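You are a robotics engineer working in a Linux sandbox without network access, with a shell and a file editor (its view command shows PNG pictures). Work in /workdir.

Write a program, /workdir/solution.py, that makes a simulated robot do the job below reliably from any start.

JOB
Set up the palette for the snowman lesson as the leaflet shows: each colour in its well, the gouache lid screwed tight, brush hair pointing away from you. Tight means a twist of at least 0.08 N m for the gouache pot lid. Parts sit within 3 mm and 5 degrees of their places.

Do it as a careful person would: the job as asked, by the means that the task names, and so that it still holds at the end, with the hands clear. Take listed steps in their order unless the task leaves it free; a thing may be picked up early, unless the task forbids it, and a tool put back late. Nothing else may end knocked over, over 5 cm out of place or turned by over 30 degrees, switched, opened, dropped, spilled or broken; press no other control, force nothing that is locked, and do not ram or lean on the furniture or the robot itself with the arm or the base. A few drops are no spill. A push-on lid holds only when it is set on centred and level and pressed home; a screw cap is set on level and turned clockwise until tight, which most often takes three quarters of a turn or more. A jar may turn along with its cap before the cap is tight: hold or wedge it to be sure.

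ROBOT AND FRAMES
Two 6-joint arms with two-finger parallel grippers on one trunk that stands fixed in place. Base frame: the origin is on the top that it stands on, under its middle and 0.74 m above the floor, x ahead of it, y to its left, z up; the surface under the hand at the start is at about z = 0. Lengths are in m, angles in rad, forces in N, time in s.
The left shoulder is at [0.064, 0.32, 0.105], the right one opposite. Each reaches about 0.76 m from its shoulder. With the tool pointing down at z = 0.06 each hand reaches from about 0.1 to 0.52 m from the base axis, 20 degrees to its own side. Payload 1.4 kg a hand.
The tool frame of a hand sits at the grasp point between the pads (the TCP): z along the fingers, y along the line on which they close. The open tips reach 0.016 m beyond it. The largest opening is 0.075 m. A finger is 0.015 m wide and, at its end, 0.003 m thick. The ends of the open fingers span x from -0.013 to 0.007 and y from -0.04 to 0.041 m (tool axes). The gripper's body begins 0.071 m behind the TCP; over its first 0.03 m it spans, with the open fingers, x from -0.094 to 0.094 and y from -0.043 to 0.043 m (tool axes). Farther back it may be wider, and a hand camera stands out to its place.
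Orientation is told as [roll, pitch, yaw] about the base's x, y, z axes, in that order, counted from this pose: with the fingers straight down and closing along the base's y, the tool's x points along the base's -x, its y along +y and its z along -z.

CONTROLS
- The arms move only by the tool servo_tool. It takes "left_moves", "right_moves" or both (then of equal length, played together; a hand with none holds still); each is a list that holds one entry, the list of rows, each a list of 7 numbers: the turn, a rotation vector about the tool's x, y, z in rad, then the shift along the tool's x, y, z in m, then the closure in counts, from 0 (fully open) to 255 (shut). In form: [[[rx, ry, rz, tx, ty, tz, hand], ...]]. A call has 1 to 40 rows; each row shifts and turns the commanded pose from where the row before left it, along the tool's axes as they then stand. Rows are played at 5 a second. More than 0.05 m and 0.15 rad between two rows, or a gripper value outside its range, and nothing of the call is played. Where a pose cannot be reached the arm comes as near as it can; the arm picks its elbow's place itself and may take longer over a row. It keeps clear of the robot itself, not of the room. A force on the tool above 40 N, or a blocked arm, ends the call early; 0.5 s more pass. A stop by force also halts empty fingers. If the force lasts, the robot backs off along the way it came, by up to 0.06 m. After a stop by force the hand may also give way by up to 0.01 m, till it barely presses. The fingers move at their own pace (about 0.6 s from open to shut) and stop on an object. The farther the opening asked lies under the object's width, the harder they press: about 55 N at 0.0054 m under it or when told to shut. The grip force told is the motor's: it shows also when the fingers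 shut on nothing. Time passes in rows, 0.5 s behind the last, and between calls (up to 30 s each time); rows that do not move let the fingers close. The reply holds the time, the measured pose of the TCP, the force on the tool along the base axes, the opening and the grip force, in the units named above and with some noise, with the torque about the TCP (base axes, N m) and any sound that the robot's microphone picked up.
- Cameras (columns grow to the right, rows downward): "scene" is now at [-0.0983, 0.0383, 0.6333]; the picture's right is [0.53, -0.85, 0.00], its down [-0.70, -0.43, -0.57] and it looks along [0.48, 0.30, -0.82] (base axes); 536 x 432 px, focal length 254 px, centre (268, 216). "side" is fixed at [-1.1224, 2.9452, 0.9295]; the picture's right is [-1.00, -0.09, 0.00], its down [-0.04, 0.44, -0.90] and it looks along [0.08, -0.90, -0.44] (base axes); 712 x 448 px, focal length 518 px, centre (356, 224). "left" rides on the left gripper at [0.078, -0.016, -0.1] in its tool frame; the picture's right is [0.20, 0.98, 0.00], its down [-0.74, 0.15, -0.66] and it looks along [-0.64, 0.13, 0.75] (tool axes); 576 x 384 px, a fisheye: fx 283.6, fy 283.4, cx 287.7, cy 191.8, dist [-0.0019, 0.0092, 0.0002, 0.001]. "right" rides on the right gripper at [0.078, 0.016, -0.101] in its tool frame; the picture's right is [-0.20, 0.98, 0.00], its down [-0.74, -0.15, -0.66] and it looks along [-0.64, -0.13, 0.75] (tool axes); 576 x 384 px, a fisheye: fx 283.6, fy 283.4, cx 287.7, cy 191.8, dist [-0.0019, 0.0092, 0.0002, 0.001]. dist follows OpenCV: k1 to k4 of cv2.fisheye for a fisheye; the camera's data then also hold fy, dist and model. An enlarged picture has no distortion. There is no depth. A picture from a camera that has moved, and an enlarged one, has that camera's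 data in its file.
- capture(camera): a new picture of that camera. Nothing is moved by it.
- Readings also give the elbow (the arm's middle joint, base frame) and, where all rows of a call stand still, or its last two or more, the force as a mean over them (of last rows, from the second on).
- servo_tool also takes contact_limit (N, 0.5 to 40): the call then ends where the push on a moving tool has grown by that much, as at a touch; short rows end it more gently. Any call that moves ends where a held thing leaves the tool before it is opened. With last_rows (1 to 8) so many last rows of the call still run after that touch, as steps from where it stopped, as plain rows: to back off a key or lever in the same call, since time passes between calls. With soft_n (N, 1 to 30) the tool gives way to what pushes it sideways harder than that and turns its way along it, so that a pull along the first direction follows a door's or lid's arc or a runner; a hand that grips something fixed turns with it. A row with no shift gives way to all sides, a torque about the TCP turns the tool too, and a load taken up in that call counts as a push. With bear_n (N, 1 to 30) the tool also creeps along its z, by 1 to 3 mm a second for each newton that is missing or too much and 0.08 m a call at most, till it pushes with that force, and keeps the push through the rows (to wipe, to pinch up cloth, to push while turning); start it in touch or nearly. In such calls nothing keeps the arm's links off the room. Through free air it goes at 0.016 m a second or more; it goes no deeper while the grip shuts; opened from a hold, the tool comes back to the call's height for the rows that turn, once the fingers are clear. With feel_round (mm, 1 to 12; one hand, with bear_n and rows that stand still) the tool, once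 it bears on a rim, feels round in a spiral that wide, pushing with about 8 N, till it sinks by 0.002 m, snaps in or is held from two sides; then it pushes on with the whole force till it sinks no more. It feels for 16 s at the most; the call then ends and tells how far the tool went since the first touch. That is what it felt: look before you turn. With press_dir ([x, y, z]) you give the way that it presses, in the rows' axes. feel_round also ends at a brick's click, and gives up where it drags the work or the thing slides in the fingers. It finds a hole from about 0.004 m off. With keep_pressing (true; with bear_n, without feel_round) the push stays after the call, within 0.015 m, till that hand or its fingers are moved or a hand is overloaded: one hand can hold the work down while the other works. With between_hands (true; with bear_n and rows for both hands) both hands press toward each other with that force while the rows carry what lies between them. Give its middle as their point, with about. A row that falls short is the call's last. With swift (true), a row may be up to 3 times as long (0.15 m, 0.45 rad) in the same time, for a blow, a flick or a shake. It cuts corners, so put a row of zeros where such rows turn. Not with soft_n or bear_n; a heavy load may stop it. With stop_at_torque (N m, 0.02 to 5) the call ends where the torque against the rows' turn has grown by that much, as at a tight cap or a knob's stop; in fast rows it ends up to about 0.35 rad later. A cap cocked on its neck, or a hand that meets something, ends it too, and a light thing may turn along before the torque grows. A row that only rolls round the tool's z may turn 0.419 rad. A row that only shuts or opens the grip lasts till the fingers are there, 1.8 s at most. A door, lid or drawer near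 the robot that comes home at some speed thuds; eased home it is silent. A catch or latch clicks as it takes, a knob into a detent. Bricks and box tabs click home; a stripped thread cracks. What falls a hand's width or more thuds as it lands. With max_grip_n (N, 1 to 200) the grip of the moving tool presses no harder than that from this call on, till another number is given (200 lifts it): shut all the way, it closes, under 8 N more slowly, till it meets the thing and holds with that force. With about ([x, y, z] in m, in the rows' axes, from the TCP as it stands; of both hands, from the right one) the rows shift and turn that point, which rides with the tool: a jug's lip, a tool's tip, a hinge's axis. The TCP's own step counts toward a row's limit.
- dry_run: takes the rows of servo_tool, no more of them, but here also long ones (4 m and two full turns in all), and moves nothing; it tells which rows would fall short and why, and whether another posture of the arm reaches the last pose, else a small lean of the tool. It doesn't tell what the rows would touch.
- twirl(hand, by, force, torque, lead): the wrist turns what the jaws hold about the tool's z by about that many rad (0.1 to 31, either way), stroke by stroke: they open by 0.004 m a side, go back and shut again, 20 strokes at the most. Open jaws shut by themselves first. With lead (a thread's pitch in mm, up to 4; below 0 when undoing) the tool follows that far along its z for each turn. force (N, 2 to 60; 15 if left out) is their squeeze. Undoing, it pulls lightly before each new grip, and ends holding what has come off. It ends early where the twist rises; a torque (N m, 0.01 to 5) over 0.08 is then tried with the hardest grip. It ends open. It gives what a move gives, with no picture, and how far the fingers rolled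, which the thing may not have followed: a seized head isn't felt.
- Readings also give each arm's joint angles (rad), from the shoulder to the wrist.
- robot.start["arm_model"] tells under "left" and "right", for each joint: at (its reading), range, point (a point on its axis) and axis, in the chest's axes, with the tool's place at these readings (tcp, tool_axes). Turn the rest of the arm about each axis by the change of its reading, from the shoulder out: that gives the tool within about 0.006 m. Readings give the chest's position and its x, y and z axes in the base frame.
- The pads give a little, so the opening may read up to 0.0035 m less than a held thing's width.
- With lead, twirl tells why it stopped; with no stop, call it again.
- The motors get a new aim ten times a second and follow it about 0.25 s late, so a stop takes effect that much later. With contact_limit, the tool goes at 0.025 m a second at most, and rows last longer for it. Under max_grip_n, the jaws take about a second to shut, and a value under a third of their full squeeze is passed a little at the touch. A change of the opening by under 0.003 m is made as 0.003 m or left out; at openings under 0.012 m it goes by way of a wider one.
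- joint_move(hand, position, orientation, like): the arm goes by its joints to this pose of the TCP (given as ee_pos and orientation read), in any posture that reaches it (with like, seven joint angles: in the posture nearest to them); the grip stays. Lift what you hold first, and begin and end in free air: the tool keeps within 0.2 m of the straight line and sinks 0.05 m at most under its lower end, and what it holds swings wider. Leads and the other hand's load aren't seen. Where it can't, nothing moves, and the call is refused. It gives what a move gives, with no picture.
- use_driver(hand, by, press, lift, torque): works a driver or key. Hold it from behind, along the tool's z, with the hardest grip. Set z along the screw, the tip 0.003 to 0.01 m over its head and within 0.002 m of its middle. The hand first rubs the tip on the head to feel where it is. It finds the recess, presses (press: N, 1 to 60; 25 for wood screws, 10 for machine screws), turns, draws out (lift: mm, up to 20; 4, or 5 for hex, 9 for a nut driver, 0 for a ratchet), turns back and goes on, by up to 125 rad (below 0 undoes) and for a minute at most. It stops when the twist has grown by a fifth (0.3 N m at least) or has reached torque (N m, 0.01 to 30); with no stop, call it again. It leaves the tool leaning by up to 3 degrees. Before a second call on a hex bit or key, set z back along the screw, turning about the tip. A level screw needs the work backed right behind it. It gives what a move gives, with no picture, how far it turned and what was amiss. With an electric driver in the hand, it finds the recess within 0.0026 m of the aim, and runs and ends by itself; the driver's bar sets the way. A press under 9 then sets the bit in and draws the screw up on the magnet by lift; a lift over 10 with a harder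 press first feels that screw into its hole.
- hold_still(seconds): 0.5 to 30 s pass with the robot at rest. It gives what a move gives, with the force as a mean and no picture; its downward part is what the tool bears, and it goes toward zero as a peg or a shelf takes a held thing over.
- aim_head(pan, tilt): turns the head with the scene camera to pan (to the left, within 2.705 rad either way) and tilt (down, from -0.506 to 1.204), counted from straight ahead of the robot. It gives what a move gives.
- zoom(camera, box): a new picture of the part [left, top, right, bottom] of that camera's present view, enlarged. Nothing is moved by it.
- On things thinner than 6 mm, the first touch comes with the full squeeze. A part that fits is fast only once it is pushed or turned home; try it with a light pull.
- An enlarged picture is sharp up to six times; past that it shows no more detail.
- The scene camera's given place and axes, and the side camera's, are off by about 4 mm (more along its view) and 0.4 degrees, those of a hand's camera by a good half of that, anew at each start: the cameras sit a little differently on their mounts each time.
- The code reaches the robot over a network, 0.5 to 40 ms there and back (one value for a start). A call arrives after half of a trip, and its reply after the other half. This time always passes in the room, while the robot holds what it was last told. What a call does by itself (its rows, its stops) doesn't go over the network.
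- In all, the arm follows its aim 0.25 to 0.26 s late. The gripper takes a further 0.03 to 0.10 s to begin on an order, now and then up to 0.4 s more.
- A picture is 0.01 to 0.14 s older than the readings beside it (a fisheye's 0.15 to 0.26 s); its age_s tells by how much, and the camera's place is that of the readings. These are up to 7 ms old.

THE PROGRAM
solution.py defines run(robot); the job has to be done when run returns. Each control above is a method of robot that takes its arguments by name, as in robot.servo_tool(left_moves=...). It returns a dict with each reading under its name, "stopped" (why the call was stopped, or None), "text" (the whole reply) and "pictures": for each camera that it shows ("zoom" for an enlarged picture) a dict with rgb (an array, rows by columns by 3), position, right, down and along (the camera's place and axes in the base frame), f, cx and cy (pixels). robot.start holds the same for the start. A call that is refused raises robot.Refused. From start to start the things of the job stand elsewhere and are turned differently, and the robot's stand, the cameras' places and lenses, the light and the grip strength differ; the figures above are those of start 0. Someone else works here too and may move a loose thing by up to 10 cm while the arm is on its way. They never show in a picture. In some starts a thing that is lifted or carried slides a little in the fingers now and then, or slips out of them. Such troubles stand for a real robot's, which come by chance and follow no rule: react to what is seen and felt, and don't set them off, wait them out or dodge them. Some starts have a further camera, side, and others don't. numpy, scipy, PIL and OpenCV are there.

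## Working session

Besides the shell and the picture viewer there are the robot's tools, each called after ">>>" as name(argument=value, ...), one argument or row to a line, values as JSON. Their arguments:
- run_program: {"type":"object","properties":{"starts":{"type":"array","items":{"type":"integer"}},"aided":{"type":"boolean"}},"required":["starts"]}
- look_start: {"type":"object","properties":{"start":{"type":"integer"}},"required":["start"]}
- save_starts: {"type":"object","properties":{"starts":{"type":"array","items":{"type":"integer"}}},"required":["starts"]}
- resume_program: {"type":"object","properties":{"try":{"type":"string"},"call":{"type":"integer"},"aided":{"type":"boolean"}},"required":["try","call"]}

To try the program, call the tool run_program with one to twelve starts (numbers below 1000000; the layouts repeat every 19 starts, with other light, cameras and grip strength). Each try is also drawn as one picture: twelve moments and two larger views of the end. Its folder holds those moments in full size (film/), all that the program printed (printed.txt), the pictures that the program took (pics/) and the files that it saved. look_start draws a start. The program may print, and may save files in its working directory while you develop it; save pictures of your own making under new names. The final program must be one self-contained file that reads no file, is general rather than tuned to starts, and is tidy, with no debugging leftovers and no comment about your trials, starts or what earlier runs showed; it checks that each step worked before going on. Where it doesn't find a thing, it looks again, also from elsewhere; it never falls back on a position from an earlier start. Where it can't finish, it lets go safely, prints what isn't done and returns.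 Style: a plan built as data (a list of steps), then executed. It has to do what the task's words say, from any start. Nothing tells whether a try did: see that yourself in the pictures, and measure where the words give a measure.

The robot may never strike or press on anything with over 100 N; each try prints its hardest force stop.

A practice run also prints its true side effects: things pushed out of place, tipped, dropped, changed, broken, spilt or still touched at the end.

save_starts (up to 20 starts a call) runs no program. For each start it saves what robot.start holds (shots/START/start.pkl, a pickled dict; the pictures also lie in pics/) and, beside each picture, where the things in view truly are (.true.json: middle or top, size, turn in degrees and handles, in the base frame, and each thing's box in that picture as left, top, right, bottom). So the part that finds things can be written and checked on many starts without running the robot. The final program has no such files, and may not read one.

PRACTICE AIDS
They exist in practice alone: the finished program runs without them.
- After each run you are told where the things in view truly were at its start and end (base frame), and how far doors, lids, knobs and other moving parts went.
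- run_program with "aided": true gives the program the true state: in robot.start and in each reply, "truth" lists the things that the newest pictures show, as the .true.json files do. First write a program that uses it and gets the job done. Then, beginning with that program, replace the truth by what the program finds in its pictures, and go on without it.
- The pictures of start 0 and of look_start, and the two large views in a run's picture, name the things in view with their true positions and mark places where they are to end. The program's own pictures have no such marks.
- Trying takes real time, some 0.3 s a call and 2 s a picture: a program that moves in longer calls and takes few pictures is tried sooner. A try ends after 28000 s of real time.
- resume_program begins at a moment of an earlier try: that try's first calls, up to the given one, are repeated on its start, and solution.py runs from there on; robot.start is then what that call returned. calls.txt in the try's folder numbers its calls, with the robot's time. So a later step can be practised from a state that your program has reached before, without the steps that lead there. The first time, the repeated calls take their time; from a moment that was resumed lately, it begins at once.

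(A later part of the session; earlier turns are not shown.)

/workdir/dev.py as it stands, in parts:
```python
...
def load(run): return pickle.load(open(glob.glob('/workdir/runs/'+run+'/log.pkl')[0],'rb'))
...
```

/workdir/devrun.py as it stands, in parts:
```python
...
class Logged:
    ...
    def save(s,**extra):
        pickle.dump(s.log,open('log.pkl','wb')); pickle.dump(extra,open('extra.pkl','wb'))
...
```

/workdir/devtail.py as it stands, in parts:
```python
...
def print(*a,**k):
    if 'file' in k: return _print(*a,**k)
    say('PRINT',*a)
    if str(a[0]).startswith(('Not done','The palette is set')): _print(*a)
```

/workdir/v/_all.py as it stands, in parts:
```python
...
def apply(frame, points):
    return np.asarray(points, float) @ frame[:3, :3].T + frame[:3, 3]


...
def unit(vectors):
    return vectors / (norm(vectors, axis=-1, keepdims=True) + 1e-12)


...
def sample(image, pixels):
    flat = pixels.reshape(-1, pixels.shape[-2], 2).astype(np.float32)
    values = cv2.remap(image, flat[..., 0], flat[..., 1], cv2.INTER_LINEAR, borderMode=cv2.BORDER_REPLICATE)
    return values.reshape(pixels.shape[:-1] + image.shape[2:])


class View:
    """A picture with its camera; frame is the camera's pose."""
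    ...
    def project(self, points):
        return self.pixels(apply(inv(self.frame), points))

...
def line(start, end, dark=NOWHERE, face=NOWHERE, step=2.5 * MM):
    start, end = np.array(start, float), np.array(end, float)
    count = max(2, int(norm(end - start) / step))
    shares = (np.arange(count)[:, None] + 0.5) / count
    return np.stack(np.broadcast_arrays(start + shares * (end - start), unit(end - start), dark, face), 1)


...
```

```bash
cd /workdir && sed -n 331,621p src/i_job.py; cat devtail.py build.py
```

```text
                                                             Planner.PUT_GAPS):
            raise Trouble("the %s has shifted in the fingers" % thing.name)

    def rest(self, arm, frame):
        """Sets the load down at a resting place."""
        thing = arm.load
        self.carry(arm, frame)
        tool = frame @ inv(arm.hold)
        arm.slide(raised(tool, 0.035))
        arm.slide(raised(tool, 0.007), speed=0.12, contact_limit=TOUCH_FORCE)
        arm.slide(raised(tool, -0.008), speed=0.04, contact_limit=5)
        self.check_grip(arm)
        if arm.tool[2, 3] > tool[2, 3] + 0.011:
            self.desk.blocked.append(frame[:3, 3])
            raise Trouble("something lies where the %s was to rest" % thing.name)
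        self.release(arm)
        thing.frame = settled(self.desk, thing.kind, thing.frame)

    def unload(self, arm):
        """Sets the load down on a free spot however it is held, or else right under the hand."""
        thing, hold = arm.load, arm.hold
        turns = [rot(yaw * Z) @ (arm.tool @ hold)[:3, :3] for yaw in np.arange(0, 360, 30) * DEG]
        for frame in itertools.chain.from_iterable(Planner(self.desk, thing).spots(turns)):
            over = raised(frame @ inv(hold), 0.04)
            if self.has_room(arm, over) and arm.straight(raised(over, -0.05), start=over):
                with contextlib.suppress(Trouble):
                    self.travel(arm, over)
                break
        drop = apply(arm.tool @ hold, thing.skin)[:, 2].min() + 0.005
        arm.slide(raised(arm.tool, -drop), speed=0.08, contact_limit=TOUCH_FORCE)
        self.release(arm)
        thing.frame = settled(self.desk, thing.kind, thing.frame)

    def line_up(self, arm, home):
        """Carries the load to its place; gives the palette's pose as this hand sees it."""
        desk = self.desk
        close = self.carry(arm, desk.palette @ home)
        views = [arm.look(), close]
        fit = self.palette_in(views, arm)
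        if fit.score < 0.6:
            fit = self.palette_in(views, arm, True)
        if fit.score < 0.6 or gap(fit.frame, desk.palette)[0] > 0.012:
            self.palette_doubted = True
            raise Trouble("the palette is not where it was seen")
        seen = inv(arm.tool) @ fit.frame
        arm.learn(seen, fit.covariance, desk.palette)
        return arm.tool @ seen

    def take_aim(self, arm, palette, home, height):
        """Holds the load at this height over its place till it is seen to be steady; gives the palette's pose."""
        desk, thing = self.desk, arm.load
        for _ in range(4):
            hold = arm.hold
            arm.slide(raised(palette @ home, height) @ inv(hold), speed=0.2)
            self.check_grip(arm)
            view = self.inspect_load(arm)
            palette = refine([view.without(desk.hulls(view))], palette_edges, palette, palette,
                             np.repeat([1 * MM, 0.15 * DEG], 3), (8, 5, 3, 2, 2)).frame
            self.check_hold(arm, hold, palette @ home)
            if norm(apply(hold, thing.skin) - apply(arm.hold, thing.skin), axis=1).max() < 2 * MM:
                break
        return palette

    def insert(self, arm, home):
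        """Lowers the load into its place. Where it catches on the rim, it is circled under a light push."""
        def over(height):
            return raised(palette @ home, height) @ inv(arm.hold)

        def goes_down():
            arm.slide(over(-1.2 * MM), speed=0.06, contact_limit=TOUCH_FORCE)
            self.check_grip(arm)
            return arm.tool[2, 3] < over(2.8 * MM)[2, 3]

        palette, entry = self.line_up(arm, home), arm.load.entry
        arm.slide(over(entry + 0.016))
        for _ in range(4):
            palette = self.take_aim(arm, palette, home, entry + 0.006)
            arm.slide(over(entry + 0.003), speed=0.1)
            if goes_down():
                return
            pushing = over(arm.tool[2, 3] - over(1.2 * MM)[2, 3])
            arm.slide(*(offset @ pushing for offset in SPIRAL), pushing, speed=0.03)
            if goes_down():
                return
            arm.slide(over(entry + 0.011), speed=0.2)
        self.palette_doubted = True
        raise Trouble("the %s does not go into its place" % arm.load.name)

    def confirm(self, arm, thing):
        """Looks from the hand whether the thing sits in its place."""
        desk, kind = self.desk, thing.kind
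        view = arm.look(thing.middle, 0.06 + kind.half[0])
        palette = self.palette_in([view], arm).frame
        view = view.without(desk.hulls(view, thing))
        home = aligned(kind, palette @ thing.home, thing.frame)
        fit = fit_in_place(view, thing, home)
        fit = close_fit(desk, view, kind, thing.middle, fit)
        thing.placed = fit.score > 0.45 and is_home(thing, fit.frame, home)
        if fit.score > 0.45:
            thing.frame = desk.palette @ inv(palette) @ fit.frame
        return thing.placed

    # ---- the lid

    def turn_lid(self, arm, angle):
        """Turns the lid along its thread, clockwise if above zero, as far as the wrist goes.

        Gives how far it went, and whether the twist stopped it."""
        tool, first = arm.tool, arm.joints[5]
        centre, path = pose((tool @ arm.hold)[:3, 3]), []
        for count, turn in enumerate(np.sign(angle) * np.arange(0.03, abs(angle), 0.095)):
            sunk = min(0.5 * count, 1) * MM + THREAD_PITCH * turn / (2 * np.pi)
            joints = arm.solve(raised(centre @ turned(-turn * Z) @ inv(centre) @ tool, -sunk))
            if joints is None:
                break
            path.append(joints)
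        reason = arm.play(arm.rows(path), stop_at_torque=LID_TORQUE * (1 if angle > 0 else 4))
        return abs(arm.joints[5] - first), reason is not None

    def stroke(self, lid):
        """Grips the lid on the pot and turns it once; tells whether it has come to a firm stop."""
        planner = Planner(self.desk, lid)
        seats = planner.seats(planner.keys)
        if not seats:
            raise Trouble("no hand can turn the lid")
        (arm, index), seat = min(seats.items(), key=lambda item: item[1].cost)
        self.employ(arm)
        arm.open_to(WIDEST)
        self.travel(arm, hover_of(seat.tool, lid, lid.frame))
        if not self.confirm(arm, lid):
            raise Trouble("the lid does not sit on the pot")
        grip = planner.grips[index]
        self.grasp(arm, lid, pose(lid.frame[:3, 3], seat.frame[:3, :3]) @ grip, lid.kind.width + 0.012)
        arm.load, arm.hold = lid, inv(grip)
        try:
            firm = self.turn_lid(arm, STROKE)[1]
            if firm:
                slack, firm = self.turn_lid(arm, 1.0)
                firm = firm and slack < 0.5
        finally:
            self.release(arm)
        if not self.confirm(arm, lid):
            raise Trouble("the lid does not sit on the pot")
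        return firm

    # ---- the steps; each tells whether it is done

    def place(self, name):
        thing = self.things[name]
        if thing.kind is LID and not self.things["gouache pot"].placed:
            raise Trouble("the gouache pot is not in its well")
        if not thing.placed:
            self.advance(thing)
        return thing.placed

    def tighten(self, name):
        """Turns the lid till it stops firmly with its thread used up."""
        lid = self.things[name]
        if self.place(name) and not self.lid_tight:
            firm = self.stroke(lid)
            sunk = (self.desk.palette @ lid.home)[2, 3] - lid.frame[2, 3]
            self.lid_tight = firm and sunk > lid.sink - 1.5 * MM
        return self.lid_tight

    def advance(self, thing, homeward=True):
        """Makes one transfer: home if the grip allows it, else to a resting place."""
        desk = self.desk
        arm = next((arm for arm in self.arms if arm.load is thing), None)
        transfer = None
        if arm is None:
            if thing.frame is None:
                self.find(thing)
            for other in lying_on(desk, thing):
                return self.advance(other, False)
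            transfer = self.approach(thing, homeward)
            if thing.placed:
                return
            if transfer is None:
                other = hindrance(desk, thing) if homeward else None
                if other is None:
                    if thing.doubtful:
                        thing.refute()
                    raise Trouble("no hand gets at the %s" % thing.name)
                return self.advance(other, False)
            arm = transfer.arm
            self.pick(thing, transfer)
        if transfer is None or transfer.pick.askew or arm.opening > thing.kind.width + 1 * MM:
            self.inspect_load(arm)
            transfer = Planner(desk, thing).next_transfer(homeward, arm)
            if transfer is None:
                return self.unload(arm)
        if not transfer.home:
            return self.rest(arm, transfer.put.frame)
        self.insert(arm, inv(desk.palette) @ transfer.put.frame)
        try:
            if thing.kind is LID:
                self.turn_lid(arm, STROKE)
        finally:
            self.release(arm)
        if not self.confirm(arm, thing):
            raise Trouble("the %s does not sit in its place" % thing.name)

    def clear_hands(self):
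        for arm in self.arms:
            self.back_off(arm)
            if arm.load is not None:
                self.unload(arm)
        for arm in self.arms:
            self.take_posture(arm, PARKED)

    def review(self):
        """Looks at the palette with the head's camera; what is not seen in its place counts as undone."""
        desk = self.desk
        for arm in self.arms:
            self.take_posture(arm, SWUNG_BACK + PARKED)
        self.check_palette()
        views = [self.head_view(apply(desk.palette, (0, side, 0.01)), 0.125) for side in (0.095, -0.095)]
        for thing in desk.things:
            if thing.placed and not (thing.kind is POT and self.things["lid"].placed):
                view = views[int(thing.home[1, 3] < 0)]
                home = desk.palette @ thing.home
                fit = fit_in_place(view.without(desk.hulls(view, thing)), thing, home)
                thing.placed = (fit.score > 0.5 and is_home(thing, fit.frame, home, 1.5)
                                and mismatch(thing, colour_of(view, thing.kind, fit.frame)) < 1.2)
        return True

    def recover(self, troubles):
        """Frees the hands after a trouble, and looks over the desk anew if the troubles go on."""
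        for arm in self.arms:
            self.back_off(arm)
            arm.mishaps += 1
            if arm.load is not None and arm.mishaps > 2:
                self.unload(arm)
        if self.desk is not None and (self.palette_doubted or troubles % 3 == 0):
            self.palette_doubted = False
            self.survey([thing for thing in self.desk.lying() if not thing.placed])
            self.check_palette()

    def carry_out(self, step):
        """Works at a step till it is done or the attempts are used up."""
        troubles, pending = 0, False
        for _ in range(ATTEMPTS):
            try:
                if pending:
                    pending = False
                    self.recover(troubles)
                for arm in self.arms:
                    if arm.load is not None and (arm.load.name,) != step.arguments:
                        self.advance(arm.load, False)
                if step.action(self, *step.arguments):
                    return True
            except (Trouble, self.robot.Refused) as trouble:
                print("%s: %s" % (step.words, trouble))
                troubles, pending = troubles + 1, True
        with contextlib.suppress(Trouble, self.robot.Refused):
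            self.recover(1)
        return False


# ------------------------------------------------------------------- the plan

Step = namedtuple("Step", "words action arguments")


def make_plan():
    """The leaflet's steps in its order."""
    plan = []
    for thing in parts():
        plan.append(Step("put the %s in its place" % thing.name, Job.place, (thing.name,)))
        if thing.kind is LID:
            plan.append(Step("screw the lid tight", Job.tighten, (thing.name,)))
    return plan


PREPARATION = [Step("find the palette", Job.orient, ()), Step("look over the desk", Job.look_round, ())]
REVIEW = Step("look over the palette", Job.review, ())


def run(robot):
    job, plan = Job(robot), make_plan()
    undone = plan
    if all(job.carry_out(step) for step in PREPARATION):
        for step in plan + [REVIEW]:
            job.carry_out(step)
        undone = [step for step in plan if not job.carry_out(step)]
        with contextlib.suppress(Trouble, robot.Refused):
            job.clear_hands()
    for step in undone:
        print("Not done:", step.words)
    if not undone:
        print("The palette is set up.")
# ======== development only
import pickle,time,traceback,sys,os
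np.set_printoptions(suppress=True,linewidth=200)
class Dev:
    robot=None; job=None; fits=[]; t0=time.time(); lines=open('trace.txt','w'); shots=0
def say(*a):
    print('[%d %.0fs %.0f]'%(Dev.robot.calls,Dev.robot.clock,time.time()-Dev.t0),*a,file=Dev.lines,flush=True)
class Logged:
    def __init__(s,robot,calls=0):
        s._r=robot; s.start=robot.start; s.Refused=robot.Refused; s.calls=calls; s.clock=0; s.truth={}; s.log=[]; s.see(robot.start)
    def see(s,r):
        s.clock=r.get('clock',s.clock)
        for x in r.get('truth') or []: s.truth[x['name']]=x
    def __getattr__(s,n):
        def f(**k):
            r=getattr(s._r,n)(**k); s.calls+=1; s.see(r)
            s.log.append((s.calls,n,k,{a:b for a,b in r.items() if a not in('pictures','truth')}))
            if r.get('stopped') and 'as much as was asked' not in r['stopped']: say('   STOPPED',r['stopped'])
            t=r.get('text','')
            if 'ound' in t or 'heard' in t: say('   TEXT',[l for l in t.splitlines() if 'ound' in l or 'heard' in l])
            return r
        return f
def six(F): return '(%s | %s)'%(' '.join('%.1f'%(v*1e3) for v in F[:3,3]),' '.join('%.1f'%(v/DEG) for v in rotvec(F)))
TRUE_NAMES={'round brush':'crimson sable brush','wash brush':'teal wash brush','gouache pot':'square gouache pot','dipper':'steel dipper'}
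def true_of(thing):
    return Dev.robot.truth.get(TRUE_NAMES.get(thing.name,thing.name.replace(' pan',' paint pan')))
def true_text(thing):
    x=true_of(thing)
    if not x: return ''
    off=round((Dev.job.desk.origin[1,3]-.285)/.05)*.05
    c=np.array(x.get('centre',x.get('middle',(0,0,0))))-[.35,.285+off,PALETTE_TOP]-middle_of(thing.kind,thing.home)
    return 'TRUE rel home %s yaw %s tilt %s'%((c*1e3).round(1),x.get('yaw'),x.get('tilt'))
def true_err(thing):
    x=true_of(thing)
    if not x: return ''
    off=round((Dev.job.desk.origin[1,3]-.285)/.05)*.05
    return 'ERR %s'%((apply(inv(Dev.job.desk.origin),thing.middle)-(np.array(x['centre'])-[.35,.285+off,PALETTE_TOP]))*1e3).round(1)
_aligned=aligned
def aligned(*a):
    Dev.fit=Dev.last; return _aligned(*a)
def keep(view,tag,**data):
    Dev.shots+=1
    d=dict(view.__dict__); d['image']=None; d['spread']={}; d['rgb']=cv2.imencode('.jpg',view.rgb,[1,97,cv2.IMWRITE_JPEG_SAMPLING_FACTOR,cv2.IMWRITE_JPEG_SAMPLING_FACTOR_444])[1]; d['hidden']=cv2.imencode('.png',view.hidden)[1]
    os.makedirs('views',exist_ok=True)
    pickle.dump(dict(view=d,state=state(Dev.job),truth=dict(Dev.robot.truth),**data),open('views/%04d_%s.pkl'%(Dev.robot.calls,tag),'wb'))
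ARM_KEYS='mishaps errors footing sightings closure hold aim reading opening joints mount_error stated_mount white reply'.split()
def state(job):
    return dict(arms=[{**{k:getattr(a,k) for k in ARM_KEYS if k!='reply'},'load':a.load and a.load.name} for a in job.arms],
        things={n:dict(frame=t.frame,placed=t.placed,doubtful=t.doubtful,refuted=list(t.refuted),missed=list(t.missed)) for n,t in job.things.items()},
        desk=job.desk and (job.desk.origin,job.desk.palette),head_error=job.head_error,white=job.white,calls=Dev.robot.calls)
def restore(job,st):
    for a,d in zip(job.arms,st['arms']): a.__dict__.update(d); a.load=d['load'] and job.things[d['load']]
    for n,d in st['things'].items(): job.things[n].__dict__.update(d)
    job.desk=Desk(st['desk'][0],list(job.things.values()),job.arms); job.desk.palette=st['desk'][1]; job.head_error=st['head_error']; job.white=st['white']
def checkpoint(tag):
    os.makedirs('states',exist_ok=True)
    pickle.dump(state(Dev.job),open('states/%04d.pkl'%Dev.robot.calls,'wb')); say('CHECKPOINT',tag)
def begin(robot,resume=None):
    """resume: (run folder, call)"""
    Dev.robot=R=Logged(robot)
    if resume:
        base=resume[0]
        R.start=pickle.load(open('/workdir/runs/%s/start.pkl'%base,'rb'))
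    pickle.dump(dict(R.start),open('start.pkl','wb'))
    Dev.job=job=Job(R)
    if resume:
        restore(job,pickle.load(open('/workdir/runs/%s/states/%04d.pkl'%resume,'rb')))
        R.calls=resume[1]; job.head=View(R.capture(camera='scene')['pictures']['scene'])
    return job
def finish():
    pickle.dump(Dev.robot.log,open('log.pkl','wb'))
def wrap_method(cls,name,after=None,before=None):
    f=getattr(cls,name)
    def g(s,*a,**k):
        if before: before(s,*a,**k)
        try: r=f(s,*a,**k)
        except Trouble as e:
            if not hasattr(e,'told'): e.told=1; say('TROUBLE in',name,':',e)
            raise
        if after: after(r,s,*a,**k)
        return r
    setattr(cls,name,g)
_refine=refine
def refine(*a,**k):
    f=_refine(*a,**k); Dev.last=f; return f
_best=best_fit
def best_fit(*a):
    f=_best(*a); Dev.last=f; return f
wrap_method(Arm,'look',lambda r,s,*a:keep(r,s.side+('_zoom' if a else '_wide')))
wrap_method(Job,'head_view',lambda r,s,*a:keep(r,'head'))
wrap_method(Arm,'find_fingers',lambda r,s:say('fingers',s.side,r,'%.2f'%Dev.last.score,six(s.mount_error)))
wrap_method(Arm,'learn',lambda r,s,seen,c,p:say('learn',s.side,(s.errors*np.r_[[1/DEG]*8,[1e3]*3]).round(1),'res',six(inv(p)@s.tool@seen)))
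wrap_method(Job,'palette_in',lambda r,s,*a,**k:say('palette %.2f seen %.2f'%(r.score,r.seen),six(inv(s.desk.palette)@r.frame)))
def _ex_before(s,arm,t): Dev.before=t.frame
wrap_method(Job,'examine',lambda r,s,arm,t:say('examine',t.name,'moved',((t.middle-middle_of(t.kind,Dev.before))*1e3).round(1),'%.1f deg'%(gap(t.frame,Dev.before)[1]/DEG),'tilt %.1f'%(tilt_of(t.frame)/DEG),'z %.1f'%(t.frame[2,3]*1e3),'score %.2f'%Dev.fit.score,true_err(t)),_ex_before)
def _il_before(s,arm): Dev.before=arm.hold
wrap_method(Job,'inspect_load',lambda r,s,arm:say('load %.2f/%.2f'%(Dev.last.score,Dev.last.seen),'change (tool axes)',((arm.hold[:3,3]-Dev.before[:3,3])*1e3).round(1),(rotvec(arm.hold@inv(Dev.before))/DEG).round(1),'y %.1f'%(apply(arm.hold,arm.load.kind.pinch)[1]*1e3),'w %.1f'%(arm.opening*1e3),true_text(arm.load)),_il_before)
def _slide(r,s,*frames,**k):
    frame=frames[-1]
    if k.get('speed',.5)>.3: return
    e=s.tool@inv(frame); say('   miss',((s.tool[:3,3]-frame[:3,3])*1e3).round(1),(rotvec(e)/DEG).round(1),'F',s.reply[s.side+'_contact_force'],'STOP' if r else '',true_text(s.load) if s.load else '')
wrap_method(Arm,'slide',_slide)
def _tr(r,s,*a):
    sl=lambda x:np.arccos(-x.tool[2,2])/DEG
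    say('plan',s.thing.name,r and '%s cost %.1f slant %.0f/%.0f open %.0f home %s skew %.0f to %s'%(r.arm.side,r.cost,sl(r.pick),sl(r.put),r.pick.opening*1e3,r.home,gap(r.pick.tool,r.pick.frame@r.grip)[1]/DEG,six(r.put.frame)))
wrap_method(Planner,'next_transfer',_tr)
wrap_method(Job,'pick',lambda _,s,t,r:say('picked',t.name,'w %.1f'%(r.arm.opening*1e3),r.arm.reply[r.arm.side+'_gripper_force']))
wrap_method(Job,'confirm',lambda r,s,arm,t:say('CONFIRMED' if r else 'NOT CONFIRMED',t.name,'%.2f'%Dev.last.score,six(inv(s.desk.palette@t.home)@aligned(t.kind,t.frame,s.desk.palette@t.home)),true_text(t)))
wrap_method(Job,'survey',lambda r,s,*a:say('surveyed; missing',[t.name for t in s.desk.things if t.frame is None],'doubtful',[t.name for t in s.desk.lying() if t.doubtful],'tilted',[(t.name,round(tilt_of(t.frame)/DEG)) for t in s.desk.lying() if tilt_of(t.frame)>.15]))
wrap_method(Job,'check_palette',lambda r,s:say('head palette %.2f'%Dev.last.score,six(s.desk.palette)))
for _n in('travel','rest','insert','line_up','release','calibrate','place','advance','take_aim','carry','find','grasp','stroke'): wrap_method(Job,_n)
wrap_method(Job,'turn_lid',lambda r,s,arm,a:say('turn_lid %.2f %s'%r,'F',arm.reply[arm.side+'_contact_force'],'M',arm.reply[arm.side+'_moment'],'w %.1f'%(arm.opening*1e3),'tool',six(inv(s.desk.palette@arm.load.home)@arm.tool@arm.hold),true_text(s.things['gouache pot'])))
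wrap_method(Job,'unload',None,lambda s,arm:say('UNLOAD',arm.load.name))
wrap_method(Job,'review',lambda r,s:say('REVIEW undone',[t.name for t in s.desk.things if not t.placed]))
def _co(r,s,step):
    say('STEP',step.words,'done' if r else 'FAILED')
    if s.desk and Dev.robot.calls>getattr(Dev,'at',0): checkpoint(step.words); Dev.at=Dev.robot.calls
wrap_method(Job,'carry_out',_co)
_run,_Job=run,Job
def run(robot):
    job=begin(robot,globals().get('RESUME')); Job.__init__=lambda s,r:(s.__dict__.update(job.__dict__),setattr(Dev,'job',s))[1]
    try: _run(job.robot)
    except Exception: say('CRASH',traceback.format_exc()); _print('CRASH',traceback.format_exc().splitlines()[-1])
    say('END'); finish()
_print=print
def print(*a,**k):
    if 'file' in k: return _print(*a,**k)
    say('PRINT',*a)
    if str(a[0]).startswith(('Not done','The palette is set')): _print(*a)
"""build.py [dev]: writes solution.py"""
import sys,glob
src=''.join(open(f).read() for f in sorted(glob.glob('/workdir/src/*.py')))
if len(sys.argv)>1: src+='\n\n'+open('/workdir/devtail.py').read()+'\n'+(open(sys.argv[1]).read() if sys.argv[1]!='dev' else '')
open('/workdir/solution.py','w').write(src)
compile(src,'solution.py','exec'); print(len(src.splitlines()),'lines')
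```

```bash
cd /workdir && cat t50.py; cat t46.py; cat t49.py; cat dev.py h.py; ls v/*.pkl; cat ed.py
```

```text
from h import *
V=pickle.load(open('v/views_dish.pkl','rb')); out=[]
for run,c,k,v,F,sd in V:
    if k=='hand': continue
    v.image=cv2.GaussianBlur(v.rgb.astype(np.float32),(0,0),0.7)
    m=above(DISH.edges,1.5*MM+WELL_DEPTH) if k=='seat' else DISH.edges
    f=refine([v],m,F,F,sd,(6,4,3,2,2))
    if f.score<.8 or f.seen<.9: continue
    G=right_way_round(v,DISH,f.frame); out.append((v,G)); print(run,c,k,round(f.score,2),(apply(inv(G),v.frame[:3,3])*1e3).round())
res=.0001
A,B=np.meshgrid(np.arange(-.07,.07,res),np.arange(-.025,.025,res))
def rect(v,G,z):
    im=sample(v.image,v.project(apply(G,np.dstack([A,B,A*0+z])))); w=np.percentile(im.reshape(-1,3),75,axis=0); return im/w
def mask(im): 
    c=im/im.sum(2,keepdims=True); return norm(c-1/3,axis=2)
for z in(.001,.002,.0025,.003,.0035,.004,.005):
    M=np.array([mask(rect(v,G,z)) for v,G in out]); print(z,M.var(0).mean()*1e4)
pickle.dump([(dict(v.__dict__,image=None),G) for v,G in out],open('v/dishgood.pkl','wb'))
I=np.mean([rect(v,G,.003) for v,G in out],0); cv2.imwrite('v/a.png',np.clip(I[::-1,:,::-1]*210,0,255).astype(np.uint8))
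"""consistency of the close fits: t46 name"""
from h import *
for name in sys.argv[1:]:
    V=pickle.load(open('v/views_%s.pkl'%name,'rb')); t=next(t for t in parts() if t.name.endswith(name)); kind=t.kind
    for run,c,k,v,F,sd in V:
        v.image=cv2.GaussianBlur(v.rgb.astype(np.float32),(0,0),0.7)
        m=above(kind.edges,1.5*MM+WELL_DEPTH) if k=='seat' else kind.edges
        f=refine([v],m,F,F,np.repeat([3*MM,5*DEG],3),(12,8,5,3,2,2) if k!='seat' else (6,4,3,2,2))
        print(name,run,c,k,'%.2f/%.2f'%(f.score,f.seen),six(inv(F)@f.frame))
from h import *
ims=[]
for run in('019_start2','019_start4','019_start7','019_start12'):
    cs=[int(l.split()[0][1:]) for l in open('runs/%s/trace.txt'%run) if 'CONFIRMED round' in l]
    print(run,cs,[l.strip().split('round brush')[1] for l in open('runs/%s/trace.txt'%run) if 'CONFIRMED round' in l][:4])
    done=set()
    for c in cs:
        v,job=shot(run,c); arm=job.arms['right' in glob.glob('runs/%s/views/%04d_*'%(run,c))[0]]
        key=tuple(np.round(v.frame[:3,3]/.03))
        if key in done or len(done)>1: continue
        done.add(key); P=job.palette_in([v],arm); F=P.frame@pose((0,.13,.02)); eye=apply(inv(F),v.frame[:3,3]); print('   ',c,round(P.score,2),eye.round(3),v.scale(F[:3,3]))
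        tw=unit(eye*[0,1,1]); ims.append(plane(v,F,X,np.cross(tw,X),(-.11,.11),(-.012,.012),.000125))
cv2.imwrite('v/a.png',np.concatenate(ims))
import sys,glob,pickle,importlib
def source(upto='z'):
    return ''.join(open(f).read() for f in sorted(glob.glob('/workdir/src/*.py')) if f.split('/')[-1][0]<=upto)
open('/workdir/v/_all.py','w').write(source())
sys.path.insert(0,'/workdir/v')
from _all import *
from mont import montage
np.set_printoptions(suppress=True,linewidth=200)
def load(run): return pickle.load(open(glob.glob('/workdir/runs/'+run+'/log.pkl')[0],'rb'))
def views(log):
    out=[];last=None
    for n,k,r in log:
        if 'left_ee_pos' in r: last=r
        if n in('zoom','capture'):
            c=View(list(r['pictures'].values())[0]); c.name=k['camera']; c.kind=n; c.reading=last; out.append(c)
    return out
def draw(v,model,frame,im=None,k=2,col=None):
    if im is None: im=cv2.resize(v.rgb[:,:,::-1],None,fx=k,fy=k,interpolation=cv2.INTER_CUBIC)
    e,uv,n=imaged(v,model,frame)
    ok=v.shows(uv); e,uv,n=e[ok],uv[ok],n[ok]
    if len(e)==0: return im
    d,c=find_edges(v,e,uv,n,2)
    for p,dd,cc in zip(uv,d,c): cv2.circle(im,tuple(np.round(((p+.5)*k-.5)*16).astype(int)),18,col or ((0,255,0) if cc>0.03 and abs(dd)<1 else (0,0,255)),-1,cv2.LINE_AA,4)
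    return im
def crop(v,im,frame,r=0.04,k=2):
    c=(v.project(frame[:3,3])*k).astype(int); h=int(r*v.scale(frame[:3,3])*k)
    return cv2.getRectSubPix(im,(2*h,2*h),(float(c[0]),float(c[1])))
def plane(v,frame,a,b,ra,rb,res=0.0001,gain=1):
    """rectify the plane through frame origin spanned by a (right), b (up); 5 mm grid"""
    A,B=np.meshgrid(np.arange(ra[0],ra[1],res),np.arange(rb[1],rb[0],-res))
    o=np.clip(sample(v.rgb,v.project(apply(frame,A[...,None]*a+B[...,None]*b)))*float(gain),0,255).astype(np.uint8)[:,:,::-1].copy()
    for x in np.arange(np.ceil(ra[0]*200),ra[1]*200):
        for y in np.arange(np.ceil(rb[0]*200),rb[1]*200):
            cv2.circle(o,(int(round((x/200-ra[0])/res)),int(round((rb[1]-y/200)/res))),3 if x==0 and y==0 else 1,(0,0,255),-1)
    return o
def shot(run,call):
    """a kept view with the job's state at that moment"""
    f=glob.glob('/workdir/runs/%s/views/%04d_*.pkl'%(run,call))[0]; d=pickle.load(open(f,'rb')); v=View.__new__(View); v.__dict__.update(d['view'])
    v.rgb=cv2.imdecode(v.rgb,1); v.hidden=cv2.imdecode(v.hidden,0); v.image=cv2.GaussianBlur(v.rgb.astype(np.float32),(0,0),0.7)
    class R: start=pickle.load(open(f.split('/views')[0]+'/start.pkl','rb')); Refused=Exception
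    job=Job(R); st=d['state']
    for a,e in zip(job.arms,st['arms']): a.__dict__.update(e); a.footing=e.get('footing',pose(a.errors[6:9])); a.errors=np.r_[a.errors,0,0][:11]; a.load=e['load'] and job.things[e['load']]
    for n,e in st['things'].items(): job.things[n].__dict__.update(e)
    job.desk=Desk(st['desk'][0],list(job.things.values()),job.arms); job.desk.palette=st['desk'][1]; job.white=st['white']; job.truth=d['truth']
    return v,job
def six(F): return '(%s | %s)'%(' '.join('%.1f'%(v*1e3) for v in F[:3,3]),' '.join('%.1f'%(v/DEG) for v in rotvec(F)))
def tinted(v,im):
    m=cv2.resize(v.hidden,im.shape[1::-1],interpolation=cv2.INTER_NEAREST); c,_=cv2.findContours(m,cv2.RETR_LIST,cv2.CHAIN_APPROX_SIMPLE); cv2.drawContours(im,c,-1,(255,128,0),1); return im
"""harness for head surveys"""
from dev import *
import pickle,time,sys,re,os
T=pickle.load(open('truth.pkl','rb'))
OFF={0:0,1:0,4:0,6:0,7:-.1,9:-.1,15:-.35,2:-.4,3:-.4,8:-.4,11:-.4,14:-.4,17:-.4,5:-.5,10:-.5,12:-.5,16:-.5,18:-.5,13:-.6}
TN={'round brush':'crimson sable brush','wash brush':'teal wash brush','gouache pot':'square gouache pot','dipper':'steel dipper'}
def tname(t): return TN.get(t.name,t.name.replace(' pan',' paint pan'))
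def layout(run): return int(run.split('start')[1])%19
def true_frame(job,t,x,L):
    P=pose((.35,.285+OFF[L],PALETTE_TOP)); R=rot(x['yaw']*DEG*Z); c=np.array(x['centre'])
    if x.get('tilt',0)>3:
        l=apply(inv(P),c); out=min([(abs(l[0]+.17),-X),(abs(l[0]-.17),X),(abs(l[1]-.45),Y)],key=lambda a:a[0])[1]
        R=rot(np.cross(Z,out)*x['tilt']*DEG)@R
    return job.desk.origin@inv(P)@pose(c-R[:,2]*t.kind.height/2,R)
def start_truth(job,L):
    out={}
    for t in job.desk.things:
        x=T[L].get(tname(t))
        if t.kind is ROUND_BRUSH: x=dict(centre=(.35,-.135+OFF[L],.029),yaw=0)
        if x: out[t.name]=true_frame(job,t,x,L)
    return out
def calls(run,tag='head'): return [int(os.path.basename(f)[:4]) for f in sorted(glob.glob('runs/%s/views/*_%s.pkl'%(run,tag)))]
def surveys(run,n=3):
    """first n postures: lists of tiles"""
    cs=calls(run); groups=[[cs[0]]]
    for a,b in zip(cs,cs[1:]):
        if b==a+1: groups[-1].append(b)
        elif b-a<5 and len(groups)<n: groups.append([b])
        else: break
    return [g[1:] for g in groups if len(g)>5]
RUNS=['018_start%d'%s for s in(0,1,2,4,5,13)]+['013_start3','013_start12']
v/colours.pkl
v/dishgood.pkl
v/dry.pkl
v/fits.pkl
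v/fp.pkl
v/sight.pkl
v/views_dipper.pkl
v/views_dish.pkl
v/views_pot.pkl
def sub(p,a,b,n=1):
    p='/workdir/src/'+p+'.py' if '.' not in p else '/workdir/'+p; s=open(p).read(); assert a in s,(p,a); open(p,'w').write(s.replace(a,b) if n==0 else s.replace(a,b,n))
def cut(p,a,b,new):
    p='/workdir/src/'+p+'.py' if '.' not in p else '/workdir/'+p; s=open(p).read(); i=s.index(a); j=s.index(b,i) if b else len(s); open(p,'w').write(s[:i]+new+s[j:])
```

```bash
cd /workdir && export OMP_NUM_THREADS=1 && cat > t51.py <<'E'
from h import *
out=[]
for d,G in pickle.load(open('v/dishgood.pkl','rb')):
    v=View.__new__(View); v.__dict__.update(d); v.image=cv2.GaussianBlur(v.rgb.astype(np.float32),(0,0),0.7); out.append((v,G))
res=.0001
A,B=np.meshgrid(np.arange(-.07,.07,res),np.arange(-.025,.025,res))
def rect(v,G,z):
    im=sample(v.image,v.project(apply(G,np.dstack([A,B,A*0+z])))); w=np.percentile(im.reshape(-1,3),75,axis=0); return im/w
I=np.median([rect(v,G,.0043) for v,G in out],0).astype(np.float32); np.save('v/splash.npy',I)
c=I/I.sum(2,keepdims=True); M=cv2.GaussianBlur(norm(c-1/3,axis=2),(0,0),3)
o=np.clip(I[:,:,::-1]*210,0,255).astype(np.uint8).copy()
g=cv2.GaussianBlur(I.mean(2),(0,0),3)
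m=((M>.035)&(g<.85)).astype(np.uint8)
cs,_=cv2.findContours(m,cv2.RETR_EXTERNAL,cv2.CHAIN_APPROX_NONE)
for k in cs:
    if len(k)>60:
        p=cv2.approxPolyDP(k,4,True); cv2.polylines(o,[p],True,(0,255,0),1); print([(round(A[y,x]*1e3,1),round(B[y,x]*1e3,1)) for x,y in p[:,0]])
cv2.imwrite('v/a.png',o[::-1])
print(len(out))
E
python t51.py | sed 's/np.float64//g'
```

```text
[((41.7), (17.3)), ((41.8), (18.0)), ((43.3), (19.0)), ((45.6), (18.9)), ((46.7), (18.0)), ((43.7), (16.4)), ((42.3), (16.5))]
[((45.8), (10.3)), ((45.9), (12.1)), ((46.8), (13.4)), ((49.3), (13.9)), ((50.2), (13.3)), ((50.2), (11.9)), ((49.4), (10.8)), ((47.6), (10.1))]
[((-4.1), (8.2)), ((-3.0), (12.0)), ((2.9), (14.4)), ((4.6), (14.0)), ((10.1), (9.3)), ((9.4), (8.2)), ((1.3), (4.9)), ((-1.1), (5.4))]
[((50.5), (-0.1)), ((49.2), (3.7)), ((49.4), (5.1)), ((51.8), (6.7)), ((55.1), (6.2)), ((56.4), (7.6)), ((57.5), (7.5)), ((57.7), (6.4)), ((56.3), (5.4)), ((55.2), (1.9))]
[((-51.1), (-3.8)), ((-50.9), (-3.2)), ((-49.8), (-3.8)), ((-48.9), (-2.3)), ((-49.4), (-1.5)), ((-50.7), (-2.3)), ((-51.0), (-1.3)), ((-49.1), (-1.4)), ((-47.4), (1.2)), ((-48.6), (4.6)), ((-48.3), (5.6)), ((-44.9), (6.5)), ((-38.5), (10.5)), ((-38.7), (11.6)), ((-40.9), (12.4)), ((-41.1), (13.8)), ((-40.4), (14.3)), ((-37.1), (14.6)), ((-35.2), (13.1)), ((-34.2), (11.1)), ((-32.7), (10.5)), ((-31.4), (11.0)), ((-31.6), (12.4)), ((-31.1), (13.0)), ((-28.7), (13.3)), ((-26.8), (12.2)), ((-24.7), (9.8)), ((-20.7), (8.9)), ((-17.5), (5.2)), ((-16.3), (5.5)), ((-17.6), (6.9)), ((-16.7), (9.7)), ((-13.9), (9.9)), ((-12.7), (8.7)), ((-16.3), (4.1)), ((-19.8), (1.4)), ((-17.6), (-0.5)), ((-14.4), (-0.7)), ((-13.4), (-1.9)), ((-13.3), (-3.5)), ((-15.4), (-4.5)), ((-17.4), (-7.4)), ((-20.3), (-8.0)), ((-21.7), (-9.1)), ((-21.8), (-10.2)),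 ((-20.0), (-11.4)), ((-20.0), (-13.4)), ((-23.0), (-12.3)), ((-24.8), (-10.9)), ((-27.8), (-11.9)), ((-29.6), (-10.8)), ((-35.5), (-9.2)), ((-36.6), (-9.9)), ((-36.7), (-10.7)), ((-35.0), (-12.2)), ((-35.1), (-12.9)), ((-36.7), (-13.8)), ((-39.7), (-13.5)), ((-41.6), (-15.5)), ((-43.3), (-12.2)), ((-43.3), (-10.9)), ((-44.0), (-10.3)), ((-45.6), (-10.8)), ((-46.1), (-10.3)), ((-46.9), (-3.7)), ((-47.9), (-3.3))]
[((47.8), (0.2)), ((45.3), (-1.4)), ((42.3), (-9.0)), ((40.5), (-10.4)), ((41.2), (-14.4)), ((39.9), (-16.7)), ((37.5), (-16.6)), ((36.2), (-15.7)), ((39.1), (-11.4)), ((38.1), (-10.5)), ((35.6), (-10.7)), ((30.0), (-14.0)), ((28.1), (-14.0)), ((24.6), (-12.5)), ((21.1), (-14.0)), ((17.7), (-11.7)), ((15.7), (-9.2)), ((14.6), (-9.1)), ((14.0), (-9.8)), ((14.3), (-12.4)), ((10.7), (-15.8)), ((7.8), (-16.5)), ((3.1), (-14.1)), ((4.6), (-11.7)), ((4.3), (-9.6)), ((5.5), (-6.0)), ((7.1), (-4.5)), ((6.0), (-3.6)), ((2.1), (-3.4)), ((1.3), (-2.4)), ((1.5), (-1.4)), ((4.0), (-0.7)), ((6.6), (-1.6)), ((9.7), (-1.7)), ((13.8), (4.1)), ((18.1), (4.1)), ((20.6), (6.7)), ((23.7), (8.2)), ((26.9), (9.1)), ((29.5), (8.9)), ((30.7), (11.9)), ((33.3), (10.6)), ((36.3), (12.0)), ((38.3), (11.5)), ((39.9), (8.0)), ((45.8), (4.0)), ((46.4), (1.9))]
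18
```

View /workdir/v/a.png

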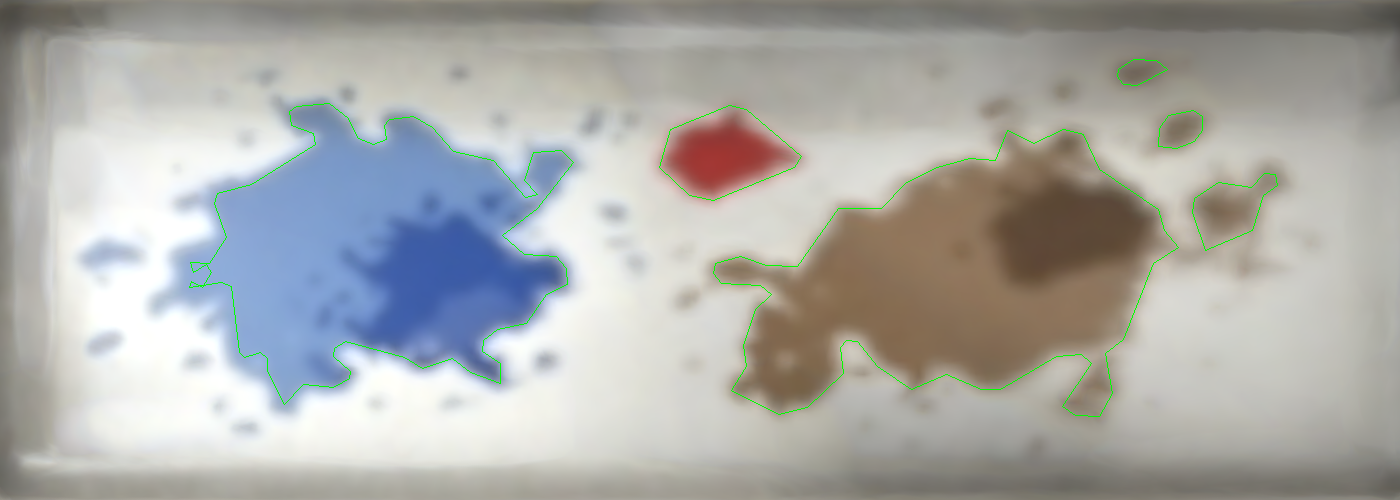

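```bash
cd /workdir && export OMP_NUM_THREADS=1 && cat > t52.py <<'E'
from h import *
I=np.load('v/splash.npy'); res=.1
G=cv2.GaussianBlur(I,(0,0),3)
def prof(p,n,r):  # mm
    s=np.arange(-r,r+.01,.1); q=p+s[:,None]*n; return s,sample(G,((q+[70,25])/res)[None])[0]
segs=[(-48,5.5,-38.5,10.5),(-24.5,9.8,-18,6),(-34,-9,-24,-11),(-46.6,-3.5,-46,-9.5),(-47.5,1,-48,5),(-21,-8.5,-15,-4.5),
 (-3,11.5,2.5,13.5),(4.5,13,9,9.7),(8.5,8.5,1.5,5.6),(-.5,5.6,-3.5,8.5),
 (10,-1.5,13.8,3.8),(18.5,4.5,26,8.7),(39.8,8,45.5,4),(45,-1.5,42,-8.5),(35.5,-10.5,30.5,-13.5),(20.5,-13.3,16,-9.5),(13.8,-12.4,10.7,-15.5),(8,-16,3.6,-14),(4.5,-10,6,-5)]
o=np.clip(I[:,:,::-1]*210,0,255).astype(np.uint8).copy(); res_=[]
for s in segs:
    a,b=np.array(s[:2],float),np.array(s[2:],float); t=unit(b-a); n=t[::-1]*[-1,1]
    m=(a+b)/2; ss,p=prof(m,n,2.5)
    if p[:10].mean()<p[-10:].mean(): a,b=b,a; t,n=-t,-n   # dark to the left (n)
    offs=[]; us=np.linspace(.1,.9,9)
    for u in us:
        ss,p=prof(a+u*(b-a),n,2); d=norm(p[:-6]-p[6:],axis=1)*((p[:-6]-p[6:]).sum(1)>0); offs.append(ss[3:-3][d.argmax()])
    k=np.polyfit(us,offs,1); a,b=a+n*k[1],b+n*(k[0]+k[1]); e=np.std(offs-np.polyval(k,us))
    print(np.r_[a,b].round(1),'dev %.2f'%e)
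    cv2.line(o,tuple(((a+[70,25])/res).astype(int)),tuple(((b+[70,25])/res).astype(int)),(0,255,0) if e<.25 else (0,0,255),2)
    if e<.25: res_.append(tuple(float(x) for x in np.r_[a,b].round(1)))
print(res_); cv2.imwrite('v/a.png',o[::-1])
E
python t52.py
```

```text
[-38.3  10.2 -48.4   6.2] dev 0.20
[-17.7   6.5 -24.   10.7] dev 0.44
[-34.2 -10.  -24.2 -12.2] dev 0.44
[-47.7  -3.6 -47.6  -9.7] dev 0.30
[-49.4   4.8 -48.4   0.9] dev 0.07
[-20.5  -9.2 -14.7  -5. ] dev 0.47
[ 2.7 13.  -2.9 11.3] dev 0.10
[ 9.1  9.9  4.  12.4] dev 0.07
[1.6 5.5 8.5 8.4] dev 0.06
[-3.8  8.2 -0.5  5.6] dev 0.04
[13.8  3.8 10.2 -1.6] dev 0.08
[25.4  9.8 18.6  4.4] dev 0.51
[45.5  3.9 40.3  8.7] dev 0.11
[42.5 -8.7 44.8 -1.4] dev 0.22
[ 30.4 -13.4  35.6 -10.6] dev 0.12
[ 16.   -9.5  20.8 -12.9] dev 0.13
[ 10.8 -15.6  13.9 -12.5] dev 0.12
[  3.5 -14.2   8.1 -15.9] dev 0.49
[  5.8  -4.9   4.6 -10. ] dev 0.13
[(-38.3, 10.2, -48.4, 6.2), (-49.4, 4.8, -48.4, 0.9), (2.7, 13.0, -2.9, 11.3), (9.1, 9.9, 4.0, 12.4), (1.6, 5.5, 8.5, 8.4), (-3.8, 8.2, -0.5, 5.6), (13.8, 3.8, 10.2, -1.6), (45.5, 3.9, 40.3, 8.7), (42.5, -8.7, 44.8, -1.4), (30.4, -13.4, 35.6, -10.6), (16.0, -9.5, 20.8, -12.9), (10.8, -15.6, 13.9, -12.5), (5.8, -4.9, 4.6, -10.0)]
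```

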